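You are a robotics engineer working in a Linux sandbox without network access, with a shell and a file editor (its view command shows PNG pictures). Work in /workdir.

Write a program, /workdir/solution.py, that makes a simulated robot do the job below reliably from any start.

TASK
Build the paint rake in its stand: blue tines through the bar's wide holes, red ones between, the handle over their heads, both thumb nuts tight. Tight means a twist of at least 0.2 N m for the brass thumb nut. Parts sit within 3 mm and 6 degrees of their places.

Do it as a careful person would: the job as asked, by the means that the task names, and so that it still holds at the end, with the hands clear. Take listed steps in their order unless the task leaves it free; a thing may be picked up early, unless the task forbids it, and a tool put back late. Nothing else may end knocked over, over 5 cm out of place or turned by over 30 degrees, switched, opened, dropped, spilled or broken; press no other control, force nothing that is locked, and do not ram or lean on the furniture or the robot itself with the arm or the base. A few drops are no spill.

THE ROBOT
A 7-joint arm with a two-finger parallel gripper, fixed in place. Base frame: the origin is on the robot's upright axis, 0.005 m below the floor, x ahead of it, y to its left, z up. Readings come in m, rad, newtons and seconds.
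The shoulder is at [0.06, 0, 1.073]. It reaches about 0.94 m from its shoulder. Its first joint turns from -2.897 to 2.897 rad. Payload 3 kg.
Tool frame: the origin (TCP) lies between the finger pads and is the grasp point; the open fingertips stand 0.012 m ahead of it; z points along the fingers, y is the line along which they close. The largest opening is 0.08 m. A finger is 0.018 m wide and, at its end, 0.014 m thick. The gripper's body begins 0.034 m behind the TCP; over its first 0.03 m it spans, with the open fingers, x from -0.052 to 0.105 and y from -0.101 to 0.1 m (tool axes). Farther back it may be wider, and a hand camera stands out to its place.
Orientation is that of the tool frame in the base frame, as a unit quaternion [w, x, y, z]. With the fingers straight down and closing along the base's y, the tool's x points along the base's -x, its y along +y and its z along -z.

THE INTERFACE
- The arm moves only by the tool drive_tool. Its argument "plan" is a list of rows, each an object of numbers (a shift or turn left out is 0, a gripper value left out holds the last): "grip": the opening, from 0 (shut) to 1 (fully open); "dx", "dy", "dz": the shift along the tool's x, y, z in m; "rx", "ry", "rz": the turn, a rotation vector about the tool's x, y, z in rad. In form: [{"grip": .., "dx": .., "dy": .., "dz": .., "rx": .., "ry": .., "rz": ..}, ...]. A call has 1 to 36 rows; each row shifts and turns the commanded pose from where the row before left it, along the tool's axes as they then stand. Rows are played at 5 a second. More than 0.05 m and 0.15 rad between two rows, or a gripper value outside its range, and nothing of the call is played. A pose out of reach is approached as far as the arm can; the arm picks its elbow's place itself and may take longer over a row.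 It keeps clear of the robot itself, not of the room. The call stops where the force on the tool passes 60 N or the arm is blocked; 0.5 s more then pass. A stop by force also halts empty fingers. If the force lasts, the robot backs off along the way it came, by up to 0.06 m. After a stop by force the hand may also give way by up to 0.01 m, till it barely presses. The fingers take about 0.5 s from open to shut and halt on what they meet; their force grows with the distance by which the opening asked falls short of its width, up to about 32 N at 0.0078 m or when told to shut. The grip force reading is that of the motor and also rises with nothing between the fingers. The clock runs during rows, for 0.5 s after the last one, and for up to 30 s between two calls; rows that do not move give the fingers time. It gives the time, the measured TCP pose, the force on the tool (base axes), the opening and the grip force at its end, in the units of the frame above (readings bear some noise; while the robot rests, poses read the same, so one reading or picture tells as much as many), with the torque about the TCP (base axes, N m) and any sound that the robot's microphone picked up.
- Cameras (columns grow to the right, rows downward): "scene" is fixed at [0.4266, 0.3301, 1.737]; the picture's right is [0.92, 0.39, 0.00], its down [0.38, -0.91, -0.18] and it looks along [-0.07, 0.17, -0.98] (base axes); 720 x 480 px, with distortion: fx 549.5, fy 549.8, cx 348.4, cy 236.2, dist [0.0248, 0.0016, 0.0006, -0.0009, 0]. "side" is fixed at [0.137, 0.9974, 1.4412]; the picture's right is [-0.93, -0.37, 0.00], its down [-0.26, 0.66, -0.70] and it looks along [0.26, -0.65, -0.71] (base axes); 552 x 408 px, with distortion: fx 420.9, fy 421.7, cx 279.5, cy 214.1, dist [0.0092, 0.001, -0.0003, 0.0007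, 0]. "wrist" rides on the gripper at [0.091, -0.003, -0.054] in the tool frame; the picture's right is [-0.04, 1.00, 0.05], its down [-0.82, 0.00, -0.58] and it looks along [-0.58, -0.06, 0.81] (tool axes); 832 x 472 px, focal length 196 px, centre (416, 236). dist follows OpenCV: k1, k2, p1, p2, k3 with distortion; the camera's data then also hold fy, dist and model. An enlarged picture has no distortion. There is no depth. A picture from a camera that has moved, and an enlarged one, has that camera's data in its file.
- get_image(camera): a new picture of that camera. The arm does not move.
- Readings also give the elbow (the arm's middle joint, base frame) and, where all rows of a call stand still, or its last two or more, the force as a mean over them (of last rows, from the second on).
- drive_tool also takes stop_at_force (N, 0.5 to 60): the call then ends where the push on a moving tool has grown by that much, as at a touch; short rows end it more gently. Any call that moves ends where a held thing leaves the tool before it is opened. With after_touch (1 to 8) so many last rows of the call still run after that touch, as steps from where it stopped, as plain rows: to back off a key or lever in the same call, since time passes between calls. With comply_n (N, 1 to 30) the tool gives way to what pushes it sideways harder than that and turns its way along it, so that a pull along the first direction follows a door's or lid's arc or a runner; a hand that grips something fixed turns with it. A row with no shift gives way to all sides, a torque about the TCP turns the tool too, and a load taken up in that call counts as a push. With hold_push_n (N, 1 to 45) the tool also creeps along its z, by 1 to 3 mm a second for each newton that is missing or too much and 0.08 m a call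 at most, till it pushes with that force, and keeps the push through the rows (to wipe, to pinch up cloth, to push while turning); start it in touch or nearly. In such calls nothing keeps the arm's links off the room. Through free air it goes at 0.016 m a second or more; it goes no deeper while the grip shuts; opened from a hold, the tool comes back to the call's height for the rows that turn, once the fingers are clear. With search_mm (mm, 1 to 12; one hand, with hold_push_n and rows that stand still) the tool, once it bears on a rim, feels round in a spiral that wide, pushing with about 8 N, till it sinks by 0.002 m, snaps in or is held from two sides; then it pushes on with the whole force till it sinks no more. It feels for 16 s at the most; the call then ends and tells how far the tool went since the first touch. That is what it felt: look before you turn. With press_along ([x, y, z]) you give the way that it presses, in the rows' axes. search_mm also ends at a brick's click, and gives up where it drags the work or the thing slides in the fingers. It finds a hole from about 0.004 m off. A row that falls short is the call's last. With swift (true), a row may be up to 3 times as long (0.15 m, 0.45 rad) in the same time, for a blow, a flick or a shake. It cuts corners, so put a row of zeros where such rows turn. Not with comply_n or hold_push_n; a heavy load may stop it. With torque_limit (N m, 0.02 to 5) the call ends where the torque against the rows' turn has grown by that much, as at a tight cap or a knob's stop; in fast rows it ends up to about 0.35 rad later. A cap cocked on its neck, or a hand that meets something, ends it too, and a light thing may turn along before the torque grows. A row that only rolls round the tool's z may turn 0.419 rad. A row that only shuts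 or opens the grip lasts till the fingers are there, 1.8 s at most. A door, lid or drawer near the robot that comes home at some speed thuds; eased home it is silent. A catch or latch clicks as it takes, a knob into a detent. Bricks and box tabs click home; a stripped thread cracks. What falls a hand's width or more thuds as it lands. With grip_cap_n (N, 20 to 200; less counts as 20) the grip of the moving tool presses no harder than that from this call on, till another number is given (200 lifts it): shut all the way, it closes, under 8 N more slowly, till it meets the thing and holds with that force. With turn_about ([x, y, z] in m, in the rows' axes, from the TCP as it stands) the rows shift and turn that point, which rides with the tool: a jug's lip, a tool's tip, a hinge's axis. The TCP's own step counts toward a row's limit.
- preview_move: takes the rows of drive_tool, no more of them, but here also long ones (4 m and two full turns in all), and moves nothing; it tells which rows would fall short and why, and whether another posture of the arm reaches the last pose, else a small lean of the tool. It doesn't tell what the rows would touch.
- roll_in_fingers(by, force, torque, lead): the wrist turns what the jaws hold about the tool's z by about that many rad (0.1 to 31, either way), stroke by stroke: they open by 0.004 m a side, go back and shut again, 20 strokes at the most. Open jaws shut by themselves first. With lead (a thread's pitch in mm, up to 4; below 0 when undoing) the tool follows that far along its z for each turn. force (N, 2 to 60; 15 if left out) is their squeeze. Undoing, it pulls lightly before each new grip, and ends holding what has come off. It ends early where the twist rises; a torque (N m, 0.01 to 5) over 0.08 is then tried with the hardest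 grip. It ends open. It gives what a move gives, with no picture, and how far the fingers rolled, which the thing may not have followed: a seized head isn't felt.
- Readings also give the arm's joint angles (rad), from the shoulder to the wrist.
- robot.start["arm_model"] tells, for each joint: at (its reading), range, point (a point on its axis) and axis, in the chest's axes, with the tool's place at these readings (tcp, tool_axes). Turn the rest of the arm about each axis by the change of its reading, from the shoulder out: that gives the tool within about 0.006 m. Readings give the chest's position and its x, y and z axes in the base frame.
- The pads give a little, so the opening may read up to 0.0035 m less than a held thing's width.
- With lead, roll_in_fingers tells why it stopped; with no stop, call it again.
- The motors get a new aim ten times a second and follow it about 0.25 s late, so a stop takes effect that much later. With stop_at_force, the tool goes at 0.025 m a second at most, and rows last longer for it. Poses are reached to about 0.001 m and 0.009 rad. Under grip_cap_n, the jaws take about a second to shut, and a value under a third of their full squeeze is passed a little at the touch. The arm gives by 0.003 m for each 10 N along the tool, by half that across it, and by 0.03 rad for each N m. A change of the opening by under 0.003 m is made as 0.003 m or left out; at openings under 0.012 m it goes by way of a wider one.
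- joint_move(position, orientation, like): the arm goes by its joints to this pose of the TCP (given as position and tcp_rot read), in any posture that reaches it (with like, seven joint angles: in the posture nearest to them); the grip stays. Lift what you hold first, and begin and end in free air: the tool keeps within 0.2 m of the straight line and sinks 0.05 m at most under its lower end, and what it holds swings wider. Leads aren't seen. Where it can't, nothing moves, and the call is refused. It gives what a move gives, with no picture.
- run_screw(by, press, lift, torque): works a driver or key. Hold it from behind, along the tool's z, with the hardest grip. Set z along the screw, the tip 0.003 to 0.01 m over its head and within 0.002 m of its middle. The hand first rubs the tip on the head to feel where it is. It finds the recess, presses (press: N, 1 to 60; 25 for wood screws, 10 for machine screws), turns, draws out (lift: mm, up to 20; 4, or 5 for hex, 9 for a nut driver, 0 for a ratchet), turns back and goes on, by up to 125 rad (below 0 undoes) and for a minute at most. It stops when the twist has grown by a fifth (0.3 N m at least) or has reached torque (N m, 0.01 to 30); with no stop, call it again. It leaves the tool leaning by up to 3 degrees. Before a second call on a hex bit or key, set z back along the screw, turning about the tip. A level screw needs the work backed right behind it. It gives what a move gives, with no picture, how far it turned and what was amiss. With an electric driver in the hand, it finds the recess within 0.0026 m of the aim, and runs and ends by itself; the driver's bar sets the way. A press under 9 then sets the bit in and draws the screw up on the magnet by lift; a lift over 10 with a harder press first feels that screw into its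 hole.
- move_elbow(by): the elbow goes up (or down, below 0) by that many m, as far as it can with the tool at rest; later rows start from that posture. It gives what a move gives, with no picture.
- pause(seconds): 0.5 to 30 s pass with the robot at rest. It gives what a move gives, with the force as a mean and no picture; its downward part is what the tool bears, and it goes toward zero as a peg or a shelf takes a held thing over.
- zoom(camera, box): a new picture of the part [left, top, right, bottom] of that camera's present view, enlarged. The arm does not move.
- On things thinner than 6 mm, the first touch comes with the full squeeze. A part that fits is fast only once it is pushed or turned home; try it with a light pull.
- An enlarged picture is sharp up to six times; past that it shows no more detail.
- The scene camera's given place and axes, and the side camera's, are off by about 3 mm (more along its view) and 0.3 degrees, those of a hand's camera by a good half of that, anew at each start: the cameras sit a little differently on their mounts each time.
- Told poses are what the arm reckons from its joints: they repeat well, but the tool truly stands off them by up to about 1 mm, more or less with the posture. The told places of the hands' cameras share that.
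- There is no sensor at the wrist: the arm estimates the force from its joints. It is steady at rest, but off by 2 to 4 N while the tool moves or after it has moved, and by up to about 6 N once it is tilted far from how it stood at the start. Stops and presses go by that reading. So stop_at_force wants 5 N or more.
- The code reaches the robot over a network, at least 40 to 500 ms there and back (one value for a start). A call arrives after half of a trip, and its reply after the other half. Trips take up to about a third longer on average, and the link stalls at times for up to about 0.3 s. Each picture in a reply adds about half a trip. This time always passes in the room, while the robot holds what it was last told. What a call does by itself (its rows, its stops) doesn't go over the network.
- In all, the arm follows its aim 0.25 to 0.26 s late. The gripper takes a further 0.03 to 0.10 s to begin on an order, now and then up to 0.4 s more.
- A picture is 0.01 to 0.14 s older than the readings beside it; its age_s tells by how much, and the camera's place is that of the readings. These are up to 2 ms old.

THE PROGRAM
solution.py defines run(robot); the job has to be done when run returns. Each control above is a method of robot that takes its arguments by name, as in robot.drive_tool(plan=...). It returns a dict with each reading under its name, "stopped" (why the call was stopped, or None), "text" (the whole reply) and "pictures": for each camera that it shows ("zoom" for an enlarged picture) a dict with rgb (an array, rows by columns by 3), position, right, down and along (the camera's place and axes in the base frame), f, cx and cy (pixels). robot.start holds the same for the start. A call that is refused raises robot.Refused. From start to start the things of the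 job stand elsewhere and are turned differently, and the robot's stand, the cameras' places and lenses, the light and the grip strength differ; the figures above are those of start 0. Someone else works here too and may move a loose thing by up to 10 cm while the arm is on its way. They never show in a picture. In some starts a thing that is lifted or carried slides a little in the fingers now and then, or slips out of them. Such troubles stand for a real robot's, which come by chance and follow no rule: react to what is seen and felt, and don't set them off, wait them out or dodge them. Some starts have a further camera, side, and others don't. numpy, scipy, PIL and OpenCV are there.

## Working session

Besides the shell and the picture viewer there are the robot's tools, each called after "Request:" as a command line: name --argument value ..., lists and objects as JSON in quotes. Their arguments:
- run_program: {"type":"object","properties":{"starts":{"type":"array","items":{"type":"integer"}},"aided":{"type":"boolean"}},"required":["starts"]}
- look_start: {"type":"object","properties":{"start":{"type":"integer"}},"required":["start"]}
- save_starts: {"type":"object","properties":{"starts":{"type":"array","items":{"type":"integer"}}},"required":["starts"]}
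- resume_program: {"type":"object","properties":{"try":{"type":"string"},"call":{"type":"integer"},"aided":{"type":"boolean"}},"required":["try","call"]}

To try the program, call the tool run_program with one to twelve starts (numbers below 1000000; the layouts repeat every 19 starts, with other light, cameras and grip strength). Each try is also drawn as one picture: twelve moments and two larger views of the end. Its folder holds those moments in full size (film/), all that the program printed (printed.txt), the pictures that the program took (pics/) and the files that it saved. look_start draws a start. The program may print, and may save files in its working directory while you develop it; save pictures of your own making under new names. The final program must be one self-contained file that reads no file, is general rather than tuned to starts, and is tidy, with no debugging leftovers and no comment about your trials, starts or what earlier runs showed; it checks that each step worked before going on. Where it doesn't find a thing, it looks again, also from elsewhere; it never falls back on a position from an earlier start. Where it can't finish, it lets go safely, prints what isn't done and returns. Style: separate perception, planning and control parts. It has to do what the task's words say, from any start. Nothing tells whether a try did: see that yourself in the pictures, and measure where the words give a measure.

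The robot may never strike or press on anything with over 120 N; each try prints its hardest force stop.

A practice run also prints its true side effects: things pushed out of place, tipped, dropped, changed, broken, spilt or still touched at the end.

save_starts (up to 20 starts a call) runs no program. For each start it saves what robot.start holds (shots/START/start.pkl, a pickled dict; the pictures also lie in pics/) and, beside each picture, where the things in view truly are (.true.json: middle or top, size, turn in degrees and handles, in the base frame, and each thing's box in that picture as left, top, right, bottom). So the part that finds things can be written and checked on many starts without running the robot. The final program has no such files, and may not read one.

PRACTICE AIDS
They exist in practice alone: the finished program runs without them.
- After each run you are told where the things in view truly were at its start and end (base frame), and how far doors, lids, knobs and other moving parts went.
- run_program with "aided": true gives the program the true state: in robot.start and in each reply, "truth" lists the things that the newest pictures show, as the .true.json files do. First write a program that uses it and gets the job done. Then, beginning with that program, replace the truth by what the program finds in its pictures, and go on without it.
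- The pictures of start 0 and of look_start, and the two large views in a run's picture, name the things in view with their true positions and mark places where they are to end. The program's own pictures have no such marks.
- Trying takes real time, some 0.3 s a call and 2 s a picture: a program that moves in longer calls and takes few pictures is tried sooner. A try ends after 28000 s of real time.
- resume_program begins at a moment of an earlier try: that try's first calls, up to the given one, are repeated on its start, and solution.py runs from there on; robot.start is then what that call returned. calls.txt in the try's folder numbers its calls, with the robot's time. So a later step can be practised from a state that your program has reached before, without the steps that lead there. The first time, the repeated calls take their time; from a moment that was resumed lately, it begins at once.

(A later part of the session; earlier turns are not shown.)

```bash
cd /workdir && ./build.sh final && python3 dev/undef.py; awk 'length>120' solution.py; wc -l solution.py; grep -nE 'trace|open\(|pickle|truth|debug|start [0-9]' solution.py; cat src/20_shapes.py; sed -n '140,$p' src/50_planning.py | grep -v '^\s*trace('
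```

```text
2145 solution.py
1104:        return length(tool.p - other.p) < 20 and np.trace(tool.R.T @ other.R) > 1 + 2 * np.cos(0.5)
# =============================================================================
# Perception: models of the parts
# =============================================================================

FROM_ABOVE = 1000 * (X + Z)


class Box:
    """A solid block.  Its outline leaves out `margin` at each end of an edge."""

    def __init__(self, xs, ys, zs, weight=1.0, margin=1.5):
        self.low, self.high = np.sort(np.array([xs, ys, zs], float)).T
        self.weight = weight
        points, tangents = [], []
        for axis in range(3):
            span = self.high[axis] - self.low[axis]
            count = int(np.clip(span / 3, 2, 30))
            along = np.linspace(self.low[axis] + margin, self.high[axis] - margin, count)
            for corner in self.corners():
                if corner[axis] == self.low[axis]:
                    edge = np.tile(corner, (count, 1))
                    edge[:, axis] = along
                    points.append(edge)
                    tangents.append(np.tile(np.eye(3)[axis], (count, 1)))
        self.edges = np.vstack(points), np.vstack(tangents)

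    def corners(self):
        return np.array(np.meshgrid(*zip(self.low, self.high))).reshape(3, -1).T

    def outline(self, eye):
        return self.edges

    def hides(self, points, eye):
        enter, leave = slab(points, eye - points, self.low + 0.05, self.high - 0.05)
        return np.maximum(enter.max(1), 0) < np.minimum(leave.min(1), 1)


class Cylinder:
    """A solid upright cylinder or cone.  `rims` tells which of its ends show an edge."""

    def __init__(self, x, radii, zs, weight=1.0, rims=(0, 1)):
        self.centre, self.radii, self.zs = X * x, np.ones(2) * radii, zs
        self.weight, self.rims = weight, rims

    def ring(self, end):
        return circle(self.centre + Z * self.zs[end], self.radii[end])

    def corners(self):
        return np.vstack([self.ring(end)[0] for end in (0, 1)])

    def outline(self, eye):
        low, high = self.zs
        flare = (self.radii[1] - self.radii[0]) / (high - low)
        sight = eye - self.centre
        cosine = (self.radii[0] + flare * (sight[2] - low)) / max(length(sight[:2]), 1e-6)
        spread = np.arccos(np.clip(cosine, -1, 1))
        count = int(np.clip((high - low) / 1.5, 3, 16)) if abs(cosine) < 1 else 0
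        rises = (high - low) * np.linspace(0.15, 0.85, count)
        lines = [self.ring(end) for end in self.rims]
        for angle in np.arctan2(sight[1], sight[0]) + np.array([-spread, spread]):
            spoke = heading(angle)
            foot, slope = self.centre + Z * low + self.radii[0] * spoke, Z + flare * spoke
            lines.append((foot + np.outer(rises, slope), np.tile(slope, (count, 1))))
        return tuple(np.vstack(column) for column in zip(*lines))

    def hides(self, points, eye):
        start, ray = points - self.centre, eye - points
        a = (ray[:, :2] ** 2).sum(1) + 1e-9
        b = (start[:, :2] * ray[:, :2]).sum(1)
        c = (start[:, :2] ** 2).sum(1) - (self.radii.min() - 0.05) ** 2
        root = np.sqrt(np.maximum(b * b - a * c, 0))
        enter, leave = slab(start[:, 2], ray[:, 2], self.zs[0] + 0.05, self.zs[1] - 0.05)
        enter, leave = np.maximum(enter, (-b - root) / a), np.minimum(leave, (-b + root) / a)
        return np.maximum(enter, 0) < np.minimum(leave, 1)


class Ring:
    """A round edge, such as the rim of a hole, in a face that looks up (side 1) or down (side -1)."""

    def __init__(self, x, radius, z, weight=1.5, side=1):
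        self.points, self.tangents = circle(np.array([x, 0, z], float), radius)
        self.weight, self.side = weight, side

    def corners(self):
        return self.points

    def outline(self, eye):
        facing = self.side * (eye[2] - self.points[:, 2]) > 0
        return self.points[facing], self.tangents[facing]

    def hides(self, points, eye):
        return np.zeros(len(points), bool)


def slab(start, ray, low, high):
    """Where rays enter and leave the space between two planes."""
    ray = np.where(np.abs(ray) < 1e-9, 1e-9, ray)
    first, second = (low - start) / ray, (high - start) / ray
    return np.minimum(first, second), np.maximum(first, second)


def circle(centre, radius):
    angles = np.linspace(0, 2 * np.pi, int(np.clip(5 * radius, 16, 48)), endpoint=False)
    spokes = np.column_stack([np.cos(angles), np.sin(angles), 0 * angles])
    return centre + radius * spokes, np.cross(Z, spokes)


# The kit's proportions.  Its true size, across and in height, is measured.
HOLE_XS = (-70, -42, -14, 14, 42, 70)
STUD_XS = (-100, 100)
BAR_WIDTH, BAR_TOP, STUD_TOP = 30, 14, 48
FOOT_TOP, SEAT, STAND_TOP = 8, 55, 64
GRIP_WIDTH, PLATE_TOP, GRIP_TOP = 18, 8, 40
HEAD_RADIUS, HEAD_TOP, SHAFT = 6.5, 12, 44
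NUT_RADIUS, NUT_TOP, COLLAR = 12.8, 14, 2.8
HANDLE_SEAT, NUT_SEAT = (0, 0, BAR_TOP + HEAD_TOP), BAR_TOP + HEAD_TOP + PLATE_TOP
BLOCK_TOP = 50
BLOCK_SEATS = [(x, y, BLOCK_TOP) for x in (-40, 0, 40) for y in (-22, 22)]
SHAFT_RADII = {"red": 2, "blue": 4}
PLATES = {"bar": BAR_TOP, "handle": PLATE_TOP}      # the long parts and their thickness


def tine_colour(x):
    """Blue tines go through the bar's wide holes."""
    return "blue" if abs(x) == max(HOLE_XS) else "red"


def stud_shape(x, foot, weight):
    return [Cylinder(x, 3, (foot, STUD_TOP - 3), weight, rims=()),
            Cylinder(x, (3, 1.9), (STUD_TOP - 3, STUD_TOP), weight / 2, rims=(1,))]


def hole_shape(x, radius, top):
    return [Ring(x, radius, top), Ring(x, radius, 0, side=-1)]


def tine_shape(radius):
    return HEAD + [Cylinder(0, radius, (6 - SHAFT, 0), rims=()),
                   Cylinder(0, (0.3 * radius, radius), (-SHAFT, 6 - SHAFT), 2, rims=(0,))]


HEAD = [Cylinder(0, HEAD_RADIUS, (0, HEAD_TOP - 1.2)), Ring(0, 5.6, HEAD_TOP, 0.6)]
STAND = [Box((-130.7, 130.7), (-34.8, 34.8), (0, FOOT_TOP), margin=3)] + [
    solid for end in (-1, 1) for solid in (
        Box((end * 95, end * 126.5), (-21, 21), (FOOT_TOP, SEAT)),
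        Box((end * 121, end * 126.5), (-21, 21), (SEAT, STAND_TOP)),
        Box((end * 95, end * 121), (-21, -17.6), (SEAT, STAND_TOP)),
        Box((end * 95, end * 121), (17.6, 21), (SEAT, STAND_TOP)))]

SHAPES = {
    "bar": [Box((-120, 120), (-15, 15), (0, BAR_TOP))]
    + [solid for x in STUD_XS for solid in stud_shape(x, BAR_TOP, 0.5)]
    + [rim for x in HOLE_XS for rim in hole_shape(x, SHAFT_RADII[tine_colour(x)] + 0.35, BAR_TOP)],
    "handle": [Box((-120, 120), (-15, 15), (0, PLATE_TOP)),
               Box((-50, 50), (-9, 9), (PLATE_TOP, GRIP_TOP), weight=0.01, margin=8)]
    + [rim for x in STUD_XS for rim in hole_shape(x, 3.75, PLATE_TOP)],
    "stand": STAND,
    "loaded stand": STAND + [Box((-120, 120), (-15, 15), (SEAT, SEAT + BAR_TOP))],
    "block": [Box((-57.5, 57.5), (-40, 40), (0, BLOCK_TOP))],
    "nut": [Cylinder(0, NUT_RADIUS, (COLLAR + 1, NUT_TOP - 1), 0.2), Cylinder(0, 9.1, (0, COLLAR + 1), 0.2, rims=()),
            Ring(0, 12, NUT_TOP, 1), Ring(0, 3.3, NUT_TOP),
            Ring(0, 12, COLLAR, 0.7, -1), Ring(0, 9.1, 0, 0.7, -1), Ring(0, 4.1, 0, 1, -1)],
    "stud": stud_shape(0, NUT_SEAT, 1),
    "head": HEAD,
    **{colour: tine_shape(radius) for colour, radius in SHAFT_RADII.items()},
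}


@dataclass(frozen=True)
class Part:
    """A model at a pose.  `support` is the share of its outline that the pictures show."""
    shape: list
    pose: Pose
    scale: np.ndarray
    support: float = 0.0

    def at(self, points):
        return self.pose(np.asarray(points, float) * self.scale)

    def local(self, points):
        return self.pose.inverse()(points) / self.scale

    def corners(self):
        return self.at(np.vstack([solid.corners() for solid in self.shape]))

    @property
    def middle(self):
        corners = self.corners()
        return (corners.min(0) + corners.max(0)) / 2

    @property
    def foot(self):
        return self.corners()[:, 2].min()

    def hull(self):
        """Points all along the part's edges and across its main face."""
        edges = [solid.outline(FROM_ABOVE)[0] for solid in self.shape]
        return np.vstack([self.corners(), *map(self.at, edges + [edges[0] * (1, share, 1) for share in (0.2, 0.6)])])

    def without_studs(self):
        return replace(self, shape=self.shape[:1]) if self.shape is SHAPES["bar"] else self

    def carrying(self, kind, point):
        """A part of another kind as it would sit at a point of this one."""
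        return Part(SHAPES[kind], Pose(self.pose.R, self.at(point)), self.scale)

    def hides(self, points, eye):
        points, eye = self.local(points), self.local(eye)
        return np.any([solid.hides(points, eye) for solid in self.shape], axis=0)

    def placed(self, pose):
        return replace(self, pose=pose)

    def standing_on(self, z):
        return self.placed(self.pose.shifted(Z * (z - self.foot)))

    def nudged(self, step):
        """step: a shift, a turn, and the growth across and in height."""
        return replace(self, pose=self.pose.nudged(step), scale=self.scale * (1 + step[[6, 6, 7]]))


FINGERTIP = 12


def hand_model(tool, opening):
    """The palm, the box on its back and the fingers."""
    half = opening / 2
    shape = [Box((-20, 20), (-101, 101), (-60, -34)), Box((-27, 27), (-101, 101), (-150, -60)),
             Box((-52, -20), (-16, 16), (-150, -43))]
    for side in (-1, 1):
        for inner, outer, zs in ((0, 14, (-5, FINGERTIP)), (9, 20, (-14, -5)), (12, 26, (-34, -14))):
            shape.append(Box((-10, 10), (side * (half + inner), side * (half + outer)), zs))
    return Part(shape, tool, np.ones(3))



def forearm_clearance(tool, obstacles):
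    centre = wrist_centre(tool)
    along = forearm(centre)
    hinge = unit(np.cross(along, tool.R[:, 2]))
    frame = Pose(np.column_stack([along, hinge, np.cross(along, hinge)]), SHOULDER + centre)
    return distance_to(SLEEVE, frame.inverse()(obstacles)).min(initial=100) - SLEEVE_ROUNDING


def strain(tool):
    """A cost for coming near the ends of the arm's reach or of its last joint, or near a straight wrist."""
    (facing, lean), centre = facing_and_lean(tool), wrist_centre(tool)
    bend, aside, _ = turn(-Z * bearing(tool.p)) @ turn(-lean) @ forearm(centre)
    rolls = wrist_roll(tool.p, facing) - np.array([0, np.arctan2(aside, max(bend, 0.3))])
    reach = length(centre)
    excesses = (reach - EASY_REACH, reach - FULL_REACH, LEAST_REACH - reach, max(abs(rolls)) - ROLL_RANGE, 0.2 - bend)
    return np.maximum(excesses, 0) @ (1, 200, 2, 10000, 300)


def crowding(tool, opening, obstacles):
    """A cost for coming near obstacles, above all with the forearm, which feels no touch."""
    hand, arm = clearance(tool, opening, obstacles), forearm_clearance(tool, obstacles)
    return np.maximum((4 - hand, 20 - hand, 5 - arm, 25 - arm), 0) @ (30, 0.5, 100, 0.7)


def best_option(options, obstacles):
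    """Of (tool pose, opening, drawback) options, the best for room, reach and drawback."""
    best, least = None, np.inf
    for cost, index in sorted((strain(tool) + drawback, index) for index, (tool, _, drawback) in enumerate(options)):
        if cost >= least:
            break
        cost += crowding(*options[index][:2], obstacles)
        if cost < least:
            best, least = options[index], cost
    return best[:2]


def lowest_grasp(pitch):
    """How high the TCP is when the fingers' lowest corner is a millimetre off the ground."""
    return 1 + FINGERTIP * np.cos(pitch) + 9 * abs(np.sin(pitch))


def lengthwise_grasps(part, width, foot, offsets, leans):
    """Grasps across a long part, `offsets` ahead of its middle; the first offset is the best."""
    options = []
    for facing, offset, pitch, lean in product(part.pose.yaw + np.array([0, np.pi]), offsets, (0, -0.2, 0.2), leans):
        grasp = tool_at((offset, 0, foot * part.scale[2] + lowest_grasp(pitch)), 0, pitch) @ Pose(turn(X * lean))
        drawback = 0.2 * abs(offset - offsets[0]) + 4 * abs(wrist_roll(part.pose.p, facing))
        options.append((turned_towards(part, facing).pose @ grasp, width * part.scale[1] + 16,
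                        drawback + 300 * (abs(pitch) + abs(lean))))
    return options


def bar_grasps(bar):
    return lengthwise_grasps(bar, BAR_WIDTH, 0.5, (0, *range(-60, 61, 5)), (0,))


def handle_grasps(handle):
    return lengthwise_grasps(handle, GRIP_WIDTH, 16, (-15, -25, 0, 15), (0, -0.15, 0.15, -0.3, 0.3))


def quarter_turns(part):
    """By how many quarter turns a long part has rolled over."""
    return round(np.arctan2(part.pose.R[2, 1], part.pose.R[2, 2]) / (np.pi / 2))


def edge_grasps(kind, part):
    """Shallow grasps of the upper edge of a long part that has rolled over."""
    roll = turn(-X * quarter_turns(part) * np.pi / 2)
    half = np.array([0, BAR_WIDTH, PLATES[kind]]) * part.scale / 2
    top = half * (Z + roll[:, 2])
    return [(part.pose @ Pose(roll, top) @ tool_at((x * part.scale[0], 0, FINGERTIP - 9), facing),
             2 * abs(half @ roll[:, 1]) + 14, abs(x) / 5)
            for x, facing in product((0, -28, 28, -56, 56) if kind == "bar" else (-66, 66), (0, np.pi))]


def low_grasp(part, facing, pitch):
    """The tool over the middle of a part, with the fingers as far down its sides as they go."""
    return tool_at((*part.middle[:2], part.foot + lowest_grasp(pitch)), facing, pitch)


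def unlike(options, tools):
    """The options, with a drawback for resembling some poses of the tool."""
    def resemblance(tool, other):
        return length(tool.p - other.p) < 20 and np.trace(tool.R.T @ other.R) > 1 + 2 * np.cos(0.5)

    return [(tool, opening, drawback + 60 * sum(resemblance(tool, other) for other in tools))
            for tool, opening, drawback in options]


def upright_grasps(part, opening, facing):
    """Grasps of a round part from all sides; `facing` is the best."""
    return [(low_grasp(part, yaw, 0), opening, 2 * abs(wrist_roll(part.pose.p, yaw) - wrist_roll(part.pose.p, facing)))
            for yaw in facing + all_round(10)]


def righting_grasps(part, opening):
    """Grasps of a round part that has fallen over, leaning so that the hand can turn it upright."""
    axis = part.pose.R[:, 2]
    facings = all_round(10) if axis[2] < -0.9 else [np.arctan2(axis[1], axis[0])]
    steepest = min(MOST_PITCH, part.pose.tilt)
    return [(low_grasp(part, facing, steepest - less), opening, 100 * less)
            for facing, less in product(facings, (0, 0.1))]


def makeshift_grasps(part, offsets=(0,), reluctance=50):
    """Grasps from any side, leaning or off centre, that serve to bring a round part to a better place."""
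    corners, options = part.corners(), []
    spot = np.append(part.middle[:2], part.foot)
    for facing in all_round(6):
        side = heading(facing + np.pi / 2)
        width, skew = np.ptp(corners @ side), abs(side @ part.pose.R[:, 2])
        for pitch, offset in product(np.arange(LEAST_PITCH + 0.1, MOST_PITCH + 0.01, 0.1), offsets):
            options.append((tool_at(spot + side * offset + Z * lowest_grasp(pitch), facing, pitch),
                            min(width + 13 + 2 * abs(offset), WIDEST),
                            reluctance + 15 * abs(pitch) + (20 if skew > 0.985 else 40 * skew) + abs(offset) / 2))
    return options


def fallen_tine_grasps(tine, reluctance):
    head = tine.carrying("head", (0, 0, 0))
    beside_shaft = [option for option in makeshift_grasps(head, (0, -12, 12), reluctance)
                    if abs(option[0].R[:, 1] @ tine.pose.R[:, 2]) < 0.65]
    return righting_grasps(head, 28) + makeshift_grasps(tine, (0,), reluctance) + beside_shaft


def raking_options(part):
    """Poses that set the tip of one wide open finger on a part that cannot be grasped where it lies."""
    hull = part.without_studs().hull()
    top = hull[hull[:, 2] > hull[:, 2].max() - 1.5]
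    top = np.append(top[:, :2].mean(0), top[:, 2].max())
    options = []
    for facing, pitch, side in product(all_round(6), (-0.4, 0, 0.4, 0.6, 0.8, 1.0), (-1, 1)):
        fingertip = np.array([-9 * np.sign(pitch), side * (WIDEST / 2 + 4), FINGERTIP])
        options.append((tool_at(top, facing, pitch) @ Pose(p=-fingertip), WIDEST, 10 * abs(pitch)))
    return options


def raking_plan(part, spots, obstacles):
    """A pose that touches a part, and a shift that takes it into the open, within reach and towards known places."""
    crowd, table, options = KDTree(obstacles[:, :2]), KDTree(spots or [SHOULDER]), raking_options(part)

    def drawback(shift):
        way = np.linspace(part.middle, part.middle + shift, 7)
        rooms = crowd.query(way[:, :2])[0]
        return (max(60 - rooms[-1], 0) + 10 * max(min(rooms[0], 25) - rooms.min(), 0)
                + 2 * max(stretch(tool_at(way[-1], 0)) - 650, 0) + 0.5 * table.query(way[-1])[0])

    def plan(shift):
        passed = np.vstack([obstacles - share * shift for share in (0, 0.5, 1)])
        touch, _ = best_option(options, passed)
        return drawback(shift) + strain(touch) + crowding(touch, WIDEST, passed), touch, shift

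    shifts = sorted((60 * heading(angle) for angle in all_round(20)), key=drawback)[:4]
    return min(map(plan, shifts), key=lambda candidate: candidate[0])[1:]


def parking_options(load, attitude, opening, spots, obstacles):
    """Poses that put a load on the table where it is easy to take again.

    The load is given in the tool's frame, and `attitude` turns the tool from upright.
    """
    crowd, table, options = KDTree(obstacles[:, :2]), KDTree(spots), []
    is_round = np.ptp(load.corners(), axis=0).max() < WIDEST
    for spot, facing in product(spots, all_round(15)):
        tool = tool_at(spot, facing) @ Pose(attitude)
        hang = tool.p[2] - load.placed(tool @ load.pose).foot
        tool = tool.shifted(Z * max(hang, lowest_grasp(np.arcsin(tool.R[2, 0])) - 1))
        part = load.placed(tool @ load.pose)
        room = crowd.query(part.hull()[:, :2])[0].min()
        drawback = max(70 - room, 0.1 * (room - 70), 20 * (25 - room)) + max(stretch(tool_at(spot, 0)) - 650, 0)
        drawback += table.query(part.corners())[0].max()
        if is_round and part.pose.tilt > 0.5:
            again = righting_grasps(part, opening)[0][0]
            drawback += strain(again) + crowding(again, opening, obstacles)
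        options.append((tool, opening, drawback))
    return options


def settled_grip(tool, part):
    """The part's pose in the tool's frame once the pads have squared and centred it."""
    grip = tool.inverse() @ part.pose
    if abs(grip.R[1, 2]) > 0.9:
        return grip
    axis = unit(grip.R[:, 2] * [1, 0, 1])
    return Pose(np.column_stack([np.cross(Y, axis), Y, axis]), grip.p * [1, 0, 1])


def righting_pitch(grip):
    """The tool's pitch at which what it holds is upright."""
    return float(np.arctan2(grip.R[0, 2], -grip.R[2, 2]))


def free_arc(point, opening, obstacles):
    """The widest range of facings (least, most) through which the upright hand can turn at a point."""
    facings = bearing(point) + ROLL_MIDDLE + np.linspace(-2.3, 2.3, 47)
    rooms = np.array([clearance(tool_at(point, facing), opening, obstacles) for facing in facings])
    free = np.flatnonzero(rooms >= min(3, np.median(rooms)))
    arc = max(np.split(free, np.flatnonzero(np.diff(free) > 1) + 1), key=len)
    return facings[arc[0]], facings[arc[-1]]


def probing_offsets(step):
    """Where to try a fit: at the aim, then on opposite sides of it in two rings."""
    return [np.zeros(3)] + [side * step * radius * heading(start + third * np.pi / 3)
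                            for (radius, start), third, side in product(((1, 0), (1.8, 0.5)), range(3), (1, -1))]
```

Request:
run_program --starts '[134,135,136,137,138,139,140,141,142,143,144,145]'

```text
start 134: the program ran to its end; ended at 731 s after 448 calls; force stops 0; side effects: none; picture: runs/036_start134/film.png
truly, at the start (base frame, m): grey rake stand middle [0.571, 0.33, 0.855], turned -63.0 degrees; rake bar middle [0.452, 0.329, 0.847], turned -58.0 degrees; broad blue tine middle [0.395, 0.508, 0.857], turned -4.0 degrees; fine red tine middle [0.371, 0.54, 0.857], turned -50.0 degrees; fine red tine middle [0.42, 0.477, 0.857], turned -81.0 degrees; fine red tine middle [0.43, 0.535, 0.857], turned -133.0 degrees; fine red tine middle [0.455, 0.504, 0.857], turned 88.0 degrees; broad blue tine middle [0.405, 0.567, 0.857], turned 116.0 degrees; rake handle middle [0.608, 0.064, 0.843], turned -62.0 degrees; brass thumb nut middle [0.73, 0.175, 0.831], turned -38.0 degrees; brass thumb nut middle [0.66, 0.08, 0.831], turned -85.0 degrees; tine block middle [0.413, 0.522, 0.848], turned -52.0 degrees
truly, at the end (base frame, m): grey rake stand middle [0.571, 0.331, 0.855], turned -63.0 degrees; rake bar middle [0.57, 0.332, 0.9], turned -63.0 degrees; broad blue tine middle [0.539, 0.394, 0.875], turned 24.0 degrees; fine red tine middle [0.565, 0.344, 0.875], turned -1.0 degrees; fine red tine middle [0.552, 0.369, 0.875], turned -154.0 degrees; fine red tine middle [0.589, 0.294, 0.875], turned -134.0 degrees; fine red tine middle [0.577, 0.32, 0.875], turned 99.0 degrees; broad blue tine middle [0.602, 0.269, 0.875], turned 118.0 degrees; rake handle middle [0.571, 0.332, 0.921], turned -63.0 degrees; brass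 thumb nut middle [0.525, 0.421, 0.916], turned -25.0 degrees; brass thumb nut middle [0.616, 0.242, 0.916], turned 168.0 degrees; rubber dabber middle [0.671, 0.503, 0.87], turned -64.0 degrees; white-tipped stir stick middle [0.841, 0.332, 0.889], turned 82.0 degrees; white paint cup middle [0.838, 0.315, 0.87], turned -118.0 degrees; tine block middle [0.413, 0.521, 0.848], turned -52.0 degrees; plastic paint spreader middle [0.745, 0.546, 0.833], turned -62.0 degrees
The nuts held twists of 0.83 and 0.41 N m.
The rake is built and both nuts are tight.

start 135: the program ran to its end; ended at 327 s after 244 calls; force stops 0; side effects: none; picture: runs/036_start135/film.png
truly, at the start (base frame, m): grey rake stand middle [0.388, 0.603, 0.749], turned -34.0 degrees; rake bar middle [0.343, 0.526, 0.742], turned -33.0 degrees; broad blue tine middle [0.181, 0.726, 0.751], turned -104.0 degrees; fine red tine middle [0.145, 0.734, 0.751], turned 125.0 degrees; fine red tine middle [0.217, 0.719, 0.751], turned 169.0 degrees; fine red tine middle [0.189, 0.766, 0.751], turned -108.0 degrees; fine red tine middle [0.225, 0.759, 0.751], turned 77.0 degrees; broad blue tine middle [0.153, 0.773, 0.751], turned -86.0 degrees; rake handle middle [0.57, 0.372, 0.738], turned -29.0 degrees; brass thumb nut middle [0.644, 0.558, 0.727], turned 21.0 degrees; brass thumb nut middle [0.6, 0.433, 0.727], turned 29.0 degrees; tine block middle [0.185, 0.746, 0.743], turned -11.0 degrees
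truly, at the end (base frame, m): grey rake stand middle [0.389, 0.604, 0.749], turned -35.0 degrees; rake bar middle [0.352, 0.606, 0.751], turned -6.0 degrees; broad blue tine middle [0.635, 0.744, 0.725], turned -137.0 degrees; fine red tine middle [0.337, 0.606, 0.754], turned -62.0 degrees; fine red tine middle [0.314, 0.608, 0.745], turned 73.0 degrees; fine red tine middle [0.388, 0.602, 0.754], turned -85.0 degrees; fine red tine middle [0.363, 0.604, 0.754], turned 96.0 degrees; broad blue tine middle [0.414, 0.599, 0.755], turned -62.0 degrees; rake handle middle [0.57, 0.372, 0.738], turned -29.0 degrees; brass thumb nut middle [0.644, 0.558, 0.727], turned 21.0 degrees; brass thumb nut middle [0.6, 0.433, 0.727], turned 29.0 degrees; white-tipped stir stick middle [0.561, 0.661, 0.785], turned 152.0 degrees; white paint cup middle [0.576, 0.653, 0.767], turned -48.0 degrees; rubber dabber middle [0.415, 0.818, 0.76], turned -29.0 degrees; tall clear cup middle [0.585, 0.807, 0.771], turned -88.0 degrees; tine block middle [0.185, 0.747, 0.743], turned -11.0 degrees
tine 6 (blue): the bar is not in the stand
tine 6 (blue): the bar is not in the stand
tine 6 (blue): the bar is not in the stand
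tine 6 (blue): the bar is not in the stand
tine 6 (blue): the bar is not in the stand
tine 6 (blue): the bar is not in the stand
tine 6 (blue): the bar is not in the stand
tine 6 (blue): the bar is not in the stand
Not done: tine 6 (blue), the handle, the first nut, the second nut, tightening the nuts, the last check

start 136: the program ran to its end; ended at 626 s after 399 calls; force stops 0; side effects: none; picture: runs/036_start136/film.png
truly, at the start (base frame, m): grey rake stand middle [0.464, 0.527, 0.826], turned -31.0 degrees; rake bar middle [0.346, 0.417, 0.818], turned -44.0 degrees; broad blue tine middle [0.232, 0.655, 0.828], turned -36.0 degrees; fine red tine middle [0.202, 0.687, 0.828], turned -45.0 degrees; fine red tine middle [0.262, 0.623, 0.828], turned 105.0 degrees; fine red tine middle [0.267, 0.688, 0.828], turned -20.0 degrees; fine red tine middle [0.298, 0.656, 0.828], turned -6.0 degrees; broad blue tine middle [0.237, 0.72, 0.828], turned 168.0 degrees; rake handle middle [0.64, 0.188, 0.814], turned -35.0 degrees; brass thumb nut middle [0.642, 0.331, 0.8], turned -102.0 degrees; brass thumb nut middle [0.672, 0.262, 0.8], turned 69.0 degrees; tine block middle [0.25, 0.672, 0.819], turned -47.0 degrees
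truly, at the end (base frame, m): grey rake stand middle [0.464, 0.527, 0.826], turned -31.0 degrees; rake bar middle [0.465, 0.527, 0.876], turned -32.0 degrees; broad blue tine middle [0.4, 0.567, 0.848], turned -57.0 degrees; fine red tine middle [0.478, 0.518, 0.848], turned -86.0 degrees; fine red tine middle [0.426, 0.551, 0.848], turned 66.0 degrees; fine red tine middle [0.505, 0.503, 0.848], turned -20.0 degrees; fine red tine middle [0.452, 0.535, 0.848], turned -18.0 degrees; broad blue tine middle [0.531, 0.486, 0.848], turned 164.0 degrees; rake handle middle [0.466, 0.526, 0.899], turned -32.0 degrees; brass thumb nut middle [0.558, 0.469, 0.894], turned -69.0 degrees; brass thumb nut middle [0.371, 0.584, 0.894], turned -150.0 degrees; white-tipped stir stick middle [0.652, 0.556, 0.866], turned 157.0 degrees; rubber dabber middle [0.462, 0.694, 0.832], turned -65.0 degrees; white paint cup middle [0.67, 0.548, 0.845], turned -43.0 degrees; plastic paint spreader middle [0.548, 0.74, 0.8], turned -63.0 degrees; tall clear cup middle [0.695, 0.699, 0.85], turned -25.0 degrees
The nuts held twists of 0.35 and 0.41 N m.
The rake is built and both nuts are tight.

start 137: the program ran to its end; ended at 666 s after 469 calls; force stops 0; side effects: none; picture: runs/036_start137/film.png
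truly, at the start (base frame, m): grey rake stand middle [0.381, 0.692, 0.774], turned -32.0 degrees; rake bar middle [0.303, 0.554, 0.767], turned -31.0 degrees; broad blue tine middle [0.145, 0.715, 0.776], turned 72.0 degrees; fine red tine middle [0.117, 0.741, 0.776], turned 106.0 degrees; fine red tine middle [0.174, 0.69, 0.776], turned 47.0 degrees; fine red tine middle [0.174, 0.747, 0.776], turned -151.0 degrees; fine red tine middle [0.202, 0.721, 0.776], turned -151.0 degrees; broad blue tine middle [0.145, 0.772, 0.776], turned 82.0 degrees; rake handle middle [0.574, 0.404, 0.763], turned -37.0 degrees; brass thumb nut middle [0.543, 0.609, 0.75], turned -33.0 degrees; brass thumb nut middle [0.62, 0.516, 0.75], turned -53.0 degrees; tine block middle [0.16, 0.731, 0.768], turned -42.0 degrees
truly, at the end (base frame, m): grey rake stand middle [0.381, 0.692, 0.774], turned -32.0 degrees; rake bar middle [0.381, 0.691, 0.821], turned -32.0 degrees; broad blue tine middle [0.324, 0.727, 0.795], turned 44.0 degrees; fine red tine middle [0.393, 0.684, 0.795], turned 51.0 degrees; fine red tine middle [0.347, 0.713, 0.795], turned -13.0 degrees; fine red tine middle [0.415, 0.67, 0.795], turned -152.0 degrees; fine red tine middle [0.37, 0.698, 0.795], turned -155.0 degrees; broad blue tine middle [0.438, 0.655, 0.795], turned 81.0 degrees; rake handle middle [0.381, 0.692, 0.843], turned -33.0 degrees; brass thumb nut middle [0.3, 0.743, 0.838], turned 176.0 degrees; brass thumb nut middle [0.462, 0.64, 0.837], turned 64.0 degrees; rubber dabber middle [0.434, 0.887, 0.785], turned 5.0 degrees; white-tipped stir stick middle [0.617, 0.726, 0.804], turned 172.0 degrees; teaspoon middle [0.316, 0.869, 0.753], turned 9.0 degrees; fork middle [0.332, 0.905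, 0.755], turned 5.0 degrees; white paint cup middle [0.633, 0.724, 0.786], turned -28.0 degrees
The nuts held twists of 0.54 and 0.38 N m.
The rake is built and both nuts are tight.

start 138: the program ran to its end; ended at 640 s after 402 calls; force stops 0; side effects: none; picture: runs/036_start138/film.png
truly, at the start (base frame, m): grey rake stand middle [0.48, 0.446, 0.887], turned -40.0 degrees; rake bar middle [0.311, 0.455, 0.878], turned -36.0 degrees; broad blue tine middle [0.31, 0.618, 0.889], turned -84.0 degrees; fine red tine middle [0.277, 0.639, 0.889], turned -28.0 degrees; fine red tine middle [0.343, 0.597, 0.889], turned -67.0 degrees; fine red tine middle [0.333, 0.654, 0.889], turned 125.0 degrees; fine red tine middle [0.366, 0.633, 0.889], turned -167.0 degrees; broad blue tine middle [0.3, 0.675, 0.889], turned 71.0 degrees; rake handle middle [0.541, 0.295, 0.874], turned -37.0 degrees; brass thumb nut middle [0.678, 0.351, 0.86], turned -25.0 degrees; brass thumb nut middle [0.619, 0.328, 0.86], turned 3.0 degrees; white-tipped stir stick middle [0.666, 0.547, 0.919], turned 112.0 degrees; white paint cup middle [0.672, 0.53, 0.899], turned -88.0 degrees; brush pot middle [0.833, 0.243, 0.912], turned 77.0 degrees; rubber dabber middle [0.515, 0.654, 0.902], turned -65.0 degrees; tine block middle [0.322, 0.636, 0.879], turned -33.0 degrees
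truly, at the end (base frame, m): grey rake stand middle [0.481, 0.448, 0.887], turned -43.0 degrees; rake bar middle [0.481, 0.448, 0.937], turned -43.0 degrees; broad blue tine middle [0.431, 0.494, 0.909], turned -55.0 degrees; fine red tine middle [0.471, 0.457, 0.909], turned 31.0 degrees; fine red tine middle [0.451, 0.475, 0.909], turned -20.0 degrees; fine red tine middle [0.511, 0.42, 0.909], turned 121.0 degrees; fine red tine middle [0.491, 0.438, 0.909], turned -169.0 degrees; broad blue tine middle [0.531, 0.401, 0.909], turned 69.0 degrees; rake handle middle [0.481, 0.448, 0.961], turned -43.0 degrees; brass thumb nut middle [0.552, 0.381, 0.956], turned -11.0 degrees; brass thumb nut middle [0.409, 0.514, 0.956], turned -55.0 degrees; white-tipped stir stick middle [0.666, 0.547, 0.919], turned 112.0 degrees; white paint cup middle [0.672, 0.53, 0.899], turned -88.0 degrees; rubber dabber middle [0.515, 0.654, 0.902], turned -65.0 degrees; tine block middle [0.322, 0.636, 0.879], turned -33.0 degrees; plastic paint spreader middle [0.591, 0.696, 0.861], turned -63.0 degrees
The nuts held twists of 0.58 and 0.42 N m.
The rake is built and both nuts are tight.

start 139: the program ran to its end; ended at 920 s after 481 calls; force stops 0; side effects: none; picture: runs/036_start139/film.png
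truly, at the start (base frame, m): grey rake stand middle [0.484, 0.583, 0.853], turned -35.0 degrees; rake bar middle [0.392, 0.496, 0.844], turned -48.0 degrees; broad blue tine middle [0.247, 0.665, 0.855], turned 100.0 degrees; fine red tine middle [0.225, 0.699, 0.855], turned -11.0 degrees; fine red tine middle [0.268, 0.63, 0.855], turned 125.0 degrees; fine red tine middle [0.285, 0.689, 0.855], turned -31.0 degrees; fine red tine middle [0.307, 0.654, 0.855], turned 56.0 degrees; broad blue tine middle [0.263, 0.723, 0.855], turned 122.0 degrees; rake handle middle [0.632, 0.295, 0.839], turned -46.0 degrees; brass thumb nut middle [0.671, 0.483, 0.825], turned -155.0 degrees; brass thumb nut middle [0.595, 0.41, 0.825], turned 134.0 degrees; tine block middle [0.266, 0.677, 0.845], turned -58.0 degrees
truly, at the end (base frame, m): grey rake stand middle [0.484, 0.584, 0.853], turned -35.0 degrees; rake bar middle [0.484, 0.583, 0.905], turned -35.0 degrees; broad blue tine middle [0.426, 0.625, 0.876], turned 82.0 degrees; fine red tine middle [0.496, 0.575, 0.876], turned -43.0 degrees; fine red tine middle [0.449, 0.608, 0.876], turned 66.0 degrees; fine red tine middle [0.519, 0.558, 0.876], turned -23.0 degrees; fine red tine middle [0.472, 0.592, 0.876], turned 55.0 degrees; broad blue tine middle [0.542, 0.541, 0.876], turned 105.0 degrees; rake handle middle [0.484, 0.584, 0.929], turned -36.0 degrees; brass thumb nut middle [0.401, 0.642, 0.924], turned 86.0 degrees; brass thumb nut middle [0.568, 0.524, 0.923], turned -178.0 degrees; rubber dabber middle [0.568, 0.748, 0.862], turned -21.0 degrees; white-tipped stir stick middle [0.701, 0.645, 0.884], turned 125.0 degrees; teaspoon middle [0.459, 0.781, 0.829], turned -17.0 degrees; white paint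 cup middle [0.711, 0.631, 0.864], turned -75.0 degrees; fork middle [0.489, 0.809, 0.832], turned -21.0 degrees
the handle: a move was cut short (stopped in row 4: the held thing left the tool; the commanded pose is now the measured one)
The nuts held twists of 0.39 and 0.34 N m.
The rake is built and both nuts are tight.

start 140: the program ran to its end; ended at 792 s after 455 calls; force stops 0; side effects: none; picture: runs/036_start140/film.png
truly, at the start (base frame, m): grey rake stand middle [0.483, 0.457, 0.83], turned -41.0 degrees; rake bar middle [0.44, 0.333, 0.822], turned -50.0 degrees; broad blue tine middle [0.292, 0.595, 0.832], turned -162.0 degrees; fine red tine middle [0.272, 0.632, 0.832], turned -160.0 degrees; fine red tine middle [0.312, 0.558, 0.832], turned -96.0 degrees; fine red tine middle [0.332, 0.617, 0.832], turned 64.0 degrees; fine red tine middle [0.352, 0.58, 0.832], turned 41.0 degrees; broad blue tine middle [0.312, 0.654, 0.832], turned -64.0 degrees; rake handle middle [0.668, 0.153, 0.818], turned -45.0 degrees; brass thumb nut middle [0.688, 0.382, 0.804], turned -98.0 degrees; brass thumb nut middle [0.669, 0.26, 0.804], turned -107.0 degrees; tine block middle [0.312, 0.606, 0.823], turned -62.0 degrees
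truly, at the end (base frame, m): grey rake stand middle [0.482, 0.458, 0.83], turned -41.0 degrees; rake bar middle [0.481, 0.458, 0.88], turned -42.0 degrees; broad blue tine middle [0.426, 0.507, 0.852], turned 174.0 degrees; fine red tine middle [0.492, 0.449, 0.852], turned -161.0 degrees; fine red tine middle [0.448, 0.488, 0.852], turned -145.0 degrees; fine red tine middle [0.514, 0.43, 0.852], turned 56.0 degrees; fine red tine middle [0.47, 0.468, 0.852], turned 82.0 degrees; broad blue tine middle [0.536, 0.41, 0.852], turned -120.0 degrees; rake handle middle [0.481, 0.459, 0.903], turned -42.0 degrees; brass thumb nut middle [0.403, 0.528, 0.898], turned 37.0 degrees; brass thumb nut middle [0.559, 0.389, 0.897], turned -172.0 degrees; rubber dabber middle [0.543, 0.603, 0.84], turned -55.0 degrees; tine block middle [0.312, 0.606, 0.823], turned -61.0 degrees; teaspoon middle [0.459, 0.708, 0.808], turned -51.0 degrees; plastic paint spreader middle [0.617, 0.663, 0.805], turned -53.0 degrees; fork middle [0.504, 0.714, 0.811], turned -55.0 degrees
the handle: a move was cut short (stopped in row 4: the held thing left the tool; the commanded pose is now the measured one)
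The nuts held twists of 0.51 and 0.38 N m.
The rake is built and both nuts are tight.

start 141: the program ran to its end; ended at 663 s after 470 calls; force stops 0; side effects: none; picture: runs/036_start141/film.png
truly, at the start (base frame, m): grey rake stand middle [0.427, 0.474, 0.916], turned -41.0 degrees; rake bar middle [0.322, 0.437, 0.906], turned -38.0 degrees; broad blue tine middle [0.217, 0.642, 0.918], turned -174.0 degrees; fine red tine middle [0.186, 0.673, 0.918], turned -135.0 degrees; fine red tine middle [0.247, 0.611, 0.918], turned -47.0 degrees; fine red tine middle [0.251, 0.676, 0.918], turned 35.0 degrees; fine red tine middle [0.282, 0.645, 0.918], turned -119.0 degrees; broad blue tine middle [0.22, 0.707, 0.918], turned 135.0 degrees; rake handle middle [0.581, 0.17, 0.901], turned -41.0 degrees; brass thumb nut middle [0.603, 0.422, 0.886], turned -22.0 degrees; brass thumb nut middle [0.62, 0.286, 0.886], turned -39.0 degrees; tine block middle [0.234, 0.659, 0.907], turned -45.0 degrees
truly, at the end (base frame, m): grey rake stand middle [0.427, 0.475, 0.916], turned -41.0 degrees; rake bar middle [0.427, 0.474, 0.972], turned -41.0 degrees; broad blue tine middle [0.369, 0.524, 0.941], turned 148.0 degrees; fine red tine middle [0.438, 0.464, 0.941], turned 174.0 degrees; fine red tine middle [0.392, 0.504, 0.941], turned -97.0 degrees; fine red tine middle [0.461, 0.444, 0.941], turned 36.0 degrees; fine red tine middle [0.415, 0.485, 0.941], turned -129.0 degrees; broad blue tine middle [0.484, 0.424, 0.941], turned 135.0 degrees; rake handle middle [0.427, 0.474, 0.998], turned -41.0 degrees; brass thumb nut middle [0.344, 0.546, 0.992], turned 31.0 degrees; brass thumb nut middle [0.509, 0.403, 0.991], turned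 -63.0 degrees; white-tipped stir stick middle [0.619, 0.6, 0.946], turned 143.0 degrees; rubber dabber middle [0.441, 0.684, 0.928], turned -37.0 degrees; white paint cup middle [0.634, 0.589, 0.926], turned -57.0 degrees; tine block middle [0.233, 0.658, 0.907], turned -45.0 degrees; teaspoon middle [0.333, 0.755, 0.89], turned -33.0 degrees
The nuts held twists of 0.35 and 0.41 N m.
The rake is built and both nuts are tight.

start 142: the program ran to its end; ended at 722 s after 451 calls; force stops 0; side effects: none; picture: runs/036_start142/film.png
truly, at the start (base frame, m): grey rake stand middle [0.376, 0.548, 0.789], turned 129.0 degrees; rake bar middle [0.213, 0.505, 0.781], turned -30.0 degrees; broad blue tine middle [0.139, 0.71, 0.791], turned -39.0 degrees; fine red tine middle [0.113, 0.745, 0.791], turned 41.0 degrees; fine red tine middle [0.165, 0.674, 0.791], turned -84.0 degrees; fine red tine middle [0.178, 0.738, 0.791], turned 155.0 degrees; fine red tine middle [0.204, 0.703, 0.791], turned -60.0 degrees; broad blue tine middle [0.152, 0.774, 0.791], turned 83.0 degrees; rake handle middle [0.591, 0.282, 0.777], turned -21.0 degrees; brass thumb nut middle [0.567, 0.419, 0.764], turned 64.0 degrees; brass thumb nut middle [0.624, 0.385, 0.764], turned 12.0 degrees; brush pot middle [0.752, 0.369, 0.816], turned 98.0 degrees
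truly, at the end (base frame, m): grey rake stand middle [0.375, 0.548, 0.789], turned 129.0 degrees; rake bar middle [0.375, 0.548, 0.836], turned -51.0 degrees; broad blue tine middle [0.327, 0.609, 0.81], turned -86.0 degrees; fine red tine middle [0.384, 0.537, 0.81], turned -10.0 degrees; fine red tine middle [0.346, 0.585, 0.81], turned -132.0 degrees; fine red tine middle [0.403, 0.512, 0.81], turned 160.0 degrees; fine red tine middle [0.365, 0.56, 0.81], turned -51.0 degrees; broad blue tine middle [0.423, 0.489, 0.81], turned 80.0 degrees; rake handle middle [0.375, 0.548, 0.858], turned -51.0 degrees; brass thumb nut middle [0.443, 0.463, 0.852], turned -18.0 degrees; brass thumb nut middle [0.306, 0.634, 0.853], turned 37.0 degrees; white-tipped stir stick middle [0.549, 0.65, 0.83], turned 146.0 degrees; white paint cup middle [0.566, 0.639, 0.809], turned -54.0 degrees; rubber dabber middle [0.378, 0.761, 0.798], turned -41.0 degrees; plastic paint spreader middle [0.43, 0.832, 0.764], turned -39.0 degrees; tine block middle [0.16, 0.726, 0.782], turned -54.0 degrees
The nuts held twists of 0.73 and 0.44 N m.
The rake is built and both nuts are tight.

start 143: the program ran to its end; ended at 722 s after 411 calls; force stops 0; side effects: none; picture: runs/036_start143/film.png
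truly, at the start (base frame, m): grey rake stand middle [0.417, 0.479, 0.913], turned -38.0 degrees; rake bar middle [0.374, 0.354, 0.904], turned -30.0 degrees; broad blue tine middle [0.146, 0.556, 0.915], turned -172.0 degrees; fine red tine middle [0.102, 0.556, 0.915], turned 48.0 degrees; fine red tine middle [0.19, 0.556, 0.915], turned -104.0 degrees; fine red tine middle [0.146, 0.604, 0.915], turned 140.0 degrees; fine red tine middle [0.19, 0.604, 0.915], turned 114.0 degrees; broad blue tine middle [0.102, 0.604, 0.915], turned 4.0 degrees; rake handle middle [0.639, 0.229, 0.9], turned -31.0 degrees; brass thumb nut middle [0.577, 0.402, 0.886], turned -42.0 degrees; brass thumb nut middle [0.651, 0.385, 0.886], turned 38.0 degrees; tine block middle [0.146, 0.58, 0.905], turned 0.0 degrees
truly, at the end (base frame, m): grey rake stand middle [0.417, 0.479, 0.913], turned -38.0 degrees; rake bar middle [0.417, 0.479, 0.964], turned -38.0 degrees; broad blue tine middle [0.357, 0.527, 0.935], turned -172.0 degrees; fine red tine middle [0.382, 0.508, 0.935], turned 58.0 degrees; fine red tine middle [0.405, 0.489, 0.935], turned -95.0 degrees; fine red tine middle [0.43, 0.47, 0.935], turned 130.0 degrees; fine red tine middle [0.454, 0.451, 0.935], turned 114.0 degrees; broad blue tine middle [0.479, 0.432, 0.935], turned 1.0 degrees; rake handle middle [0.418, 0.479, 0.987], turned -38.0 degrees; brass thumb nut middle [0.331, 0.547, 0.982], turned -152.0 degrees; brass thumb nut middle [0.504, 0.412, 0.982], turned -130.0 degrees; rubber dabber middle [0.408, 0.68, 0.926], turned -46.0 degrees; white-tipped stir stick middle [0.671, 0.518, 0.947], turned -147.0 degrees; white paint cup middle [0.687, 0.528, 0.927], turned 13.0 degrees; plastic paint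 spreader middle [0.472, 0.752, 0.887], turned -44.0 degrees; fork middle [0.345, 0.792, 0.893], turned -46.0 degrees
The nuts held twists of 0.41 and 0.46 N m.
The rake is built and both nuts are tight.

start 144: the program ran to its end; ended at 653 s after 457 calls; force stops 0; side effects: none; picture: runs/036_start144/film.png
truly, at the start (base frame, m): grey rake stand middle [0.547, 0.351, 0.83], turned -42.0 degrees; rake bar middle [0.393, 0.306, 0.822], turned -62.0 degrees; broad blue tine middle [0.304, 0.491, 0.831], turned 0.0 degrees; fine red tine middle [0.283, 0.524, 0.831], turned -3.0 degrees; fine red tine middle [0.324, 0.457, 0.831], turned 19.0 degrees; fine red tine middle [0.34, 0.513, 0.831], turned 23.0 degrees; fine red tine middle [0.361, 0.48, 0.831], turned 1.0 degrees; broad blue tine middle [0.32, 0.547, 0.831], turned -8.0 degrees; rake handle middle [0.593, 0.081, 0.818], turned -44.0 degrees; brass thumb nut middle [0.497, 0.248, 0.806], turned -47.0 degrees; brass thumb nut middle [0.623, 0.151, 0.806], turned -79.0 degrees; tine block middle [0.322, 0.502, 0.823], turned -58.0 degrees; rubber dabber middle [0.539, 0.526, 0.842], turned -97.0 degrees; plastic paint spreader middle [0.616, 0.522, 0.807], turned -95.0 degrees; teaspoon middle [0.546, 0.645, 0.811], turned -93.0 degrees; fork middle [0.577, 0.623, 0.813], turned -97.0 degrees
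truly, at the end (base frame, m): grey rake stand middle [0.548, 0.353, 0.83], turned -43.0 degrees; rake bar middle [0.548, 0.353, 0.874], turned -43.0 degrees; broad blue tine middle [0.498, 0.4, 0.849], turned -22.0 degrees; fine red tine middle [0.558, 0.343, 0.849], turned -45.0 degrees; fine red tine middle [0.518, 0.381, 0.849], turned -23.0 degrees; fine red tine middle [0.578, 0.324, 0.849], turned 18.0 degrees; fine red tine middle [0.538, 0.362, 0.849], turned 11.0 degrees; broad blue tine middle [0.598, 0.305, 0.849], turned -10.0 degrees; rake handle middle [0.549, 0.353, 0.895], turned -43.0 degrees; brass thumb nut middle [0.62, 0.285, 0.89], turned 128.0 degrees; brass thumb nut middle [0.476, 0.42, 0.89], turned -32.0 degrees; tall clear cup middle [0.753, 0.395, 0.857], turned -113.0 degrees; rubber dabber middle [0.539, 0.526, 0.842], turned -97.0 degrees; white-tipped stir stick middle [0.757, 0.299, 0.86], turned 149.0 degrees; plastic paint spreader middle [0.616, 0.522, 0.807], turned -95.0 degrees; white paint cup middle [0.771, 0.29, 0.842], turned -51.0 degrees
The nuts held twists of 0.44 and 0.45 N m.
The rake is built and both nuts are tight.

start 145: the program ran to its end; ended at 778 s after 507 calls; force stops 0; side effects: none; picture: runs/036_start145/film.png
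truly, at the start (base frame, m): grey rake stand middle [0.499, 0.602, 0.817], turned -39.0 degrees; rake bar middle [0.484, 0.467, 0.809], turned -27.0 degrees; broad blue tine middle [0.277, 0.674, 0.819], turned -31.0 degrees; fine red tine middle [0.258, 0.705, 0.819], turned -27.0 degrees; fine red tine middle [0.296, 0.643, 0.819], turned 165.0 degrees; fine red tine middle [0.311, 0.695, 0.819], turned -171.0 degrees; fine red tine middle [0.33, 0.664, 0.819], turned -67.0 degrees; broad blue tine middle [0.292, 0.726, 0.819], turned 43.0 degrees; rake handle middle [0.729, 0.353, 0.805], turned -52.0 degrees; brass thumb nut middle [0.712, 0.529, 0.791], turned 7.0 degrees; brass thumb nut middle [0.789, 0.477, 0.791], turned -46.0 degrees; tine block middle [0.294, 0.684, 0.81], turned -58.0 degrees
truly, at the end (base frame, m): grey rake stand middle [0.502, 0.602, 0.817], turned -41.0 degrees; rake bar middle [0.503, 0.601, 0.866], turned -41.0 degrees; broad blue tine middle [0.455, 0.643, 0.839], turned -52.0 degrees; fine red tine middle [0.512, 0.593, 0.839], turned -76.0 degrees; fine red tine middle [0.474, 0.626, 0.839], turned 107.0 degrees; fine red tine middle [0.532, 0.577, 0.839], turned -166.0 degrees; fine red tine middle [0.493, 0.61, 0.839], turned -51.0 degrees; broad blue tine middle [0.55, 0.56, 0.839], turned 40.0 degrees; rake handle middle [0.503, 0.602, 0.888], turned -41.0 degrees; brass thumb nut middle [0.571, 0.542, 0.883], turned 171.0 degrees; brass thumb nut middle [0.434, 0.661, 0.884], turned -175.0 degrees; rubber dabber middle [0.503, 0.812, 0.824], turned -34.0 degrees; white-tipped stir stick middle [0.756, 0.709, 0.844], turned 131.0 degrees; tine block middle [0.294, 0.687, 0.81], turned -58.0 degrees; white paint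 cup middle [0.767, 0.697, 0.827], turned -68.0 degrees; teaspoon middle [0.398, 0.873, 0.796], turned -30.0 degrees
the first nut: a move was cut short (stopped in row 8: the held thing left the tool; the commanded pose is now the measured one)
The nuts held twists of 0.35 and 0.40 N m.
The rake is built and both nuts are tight.
```

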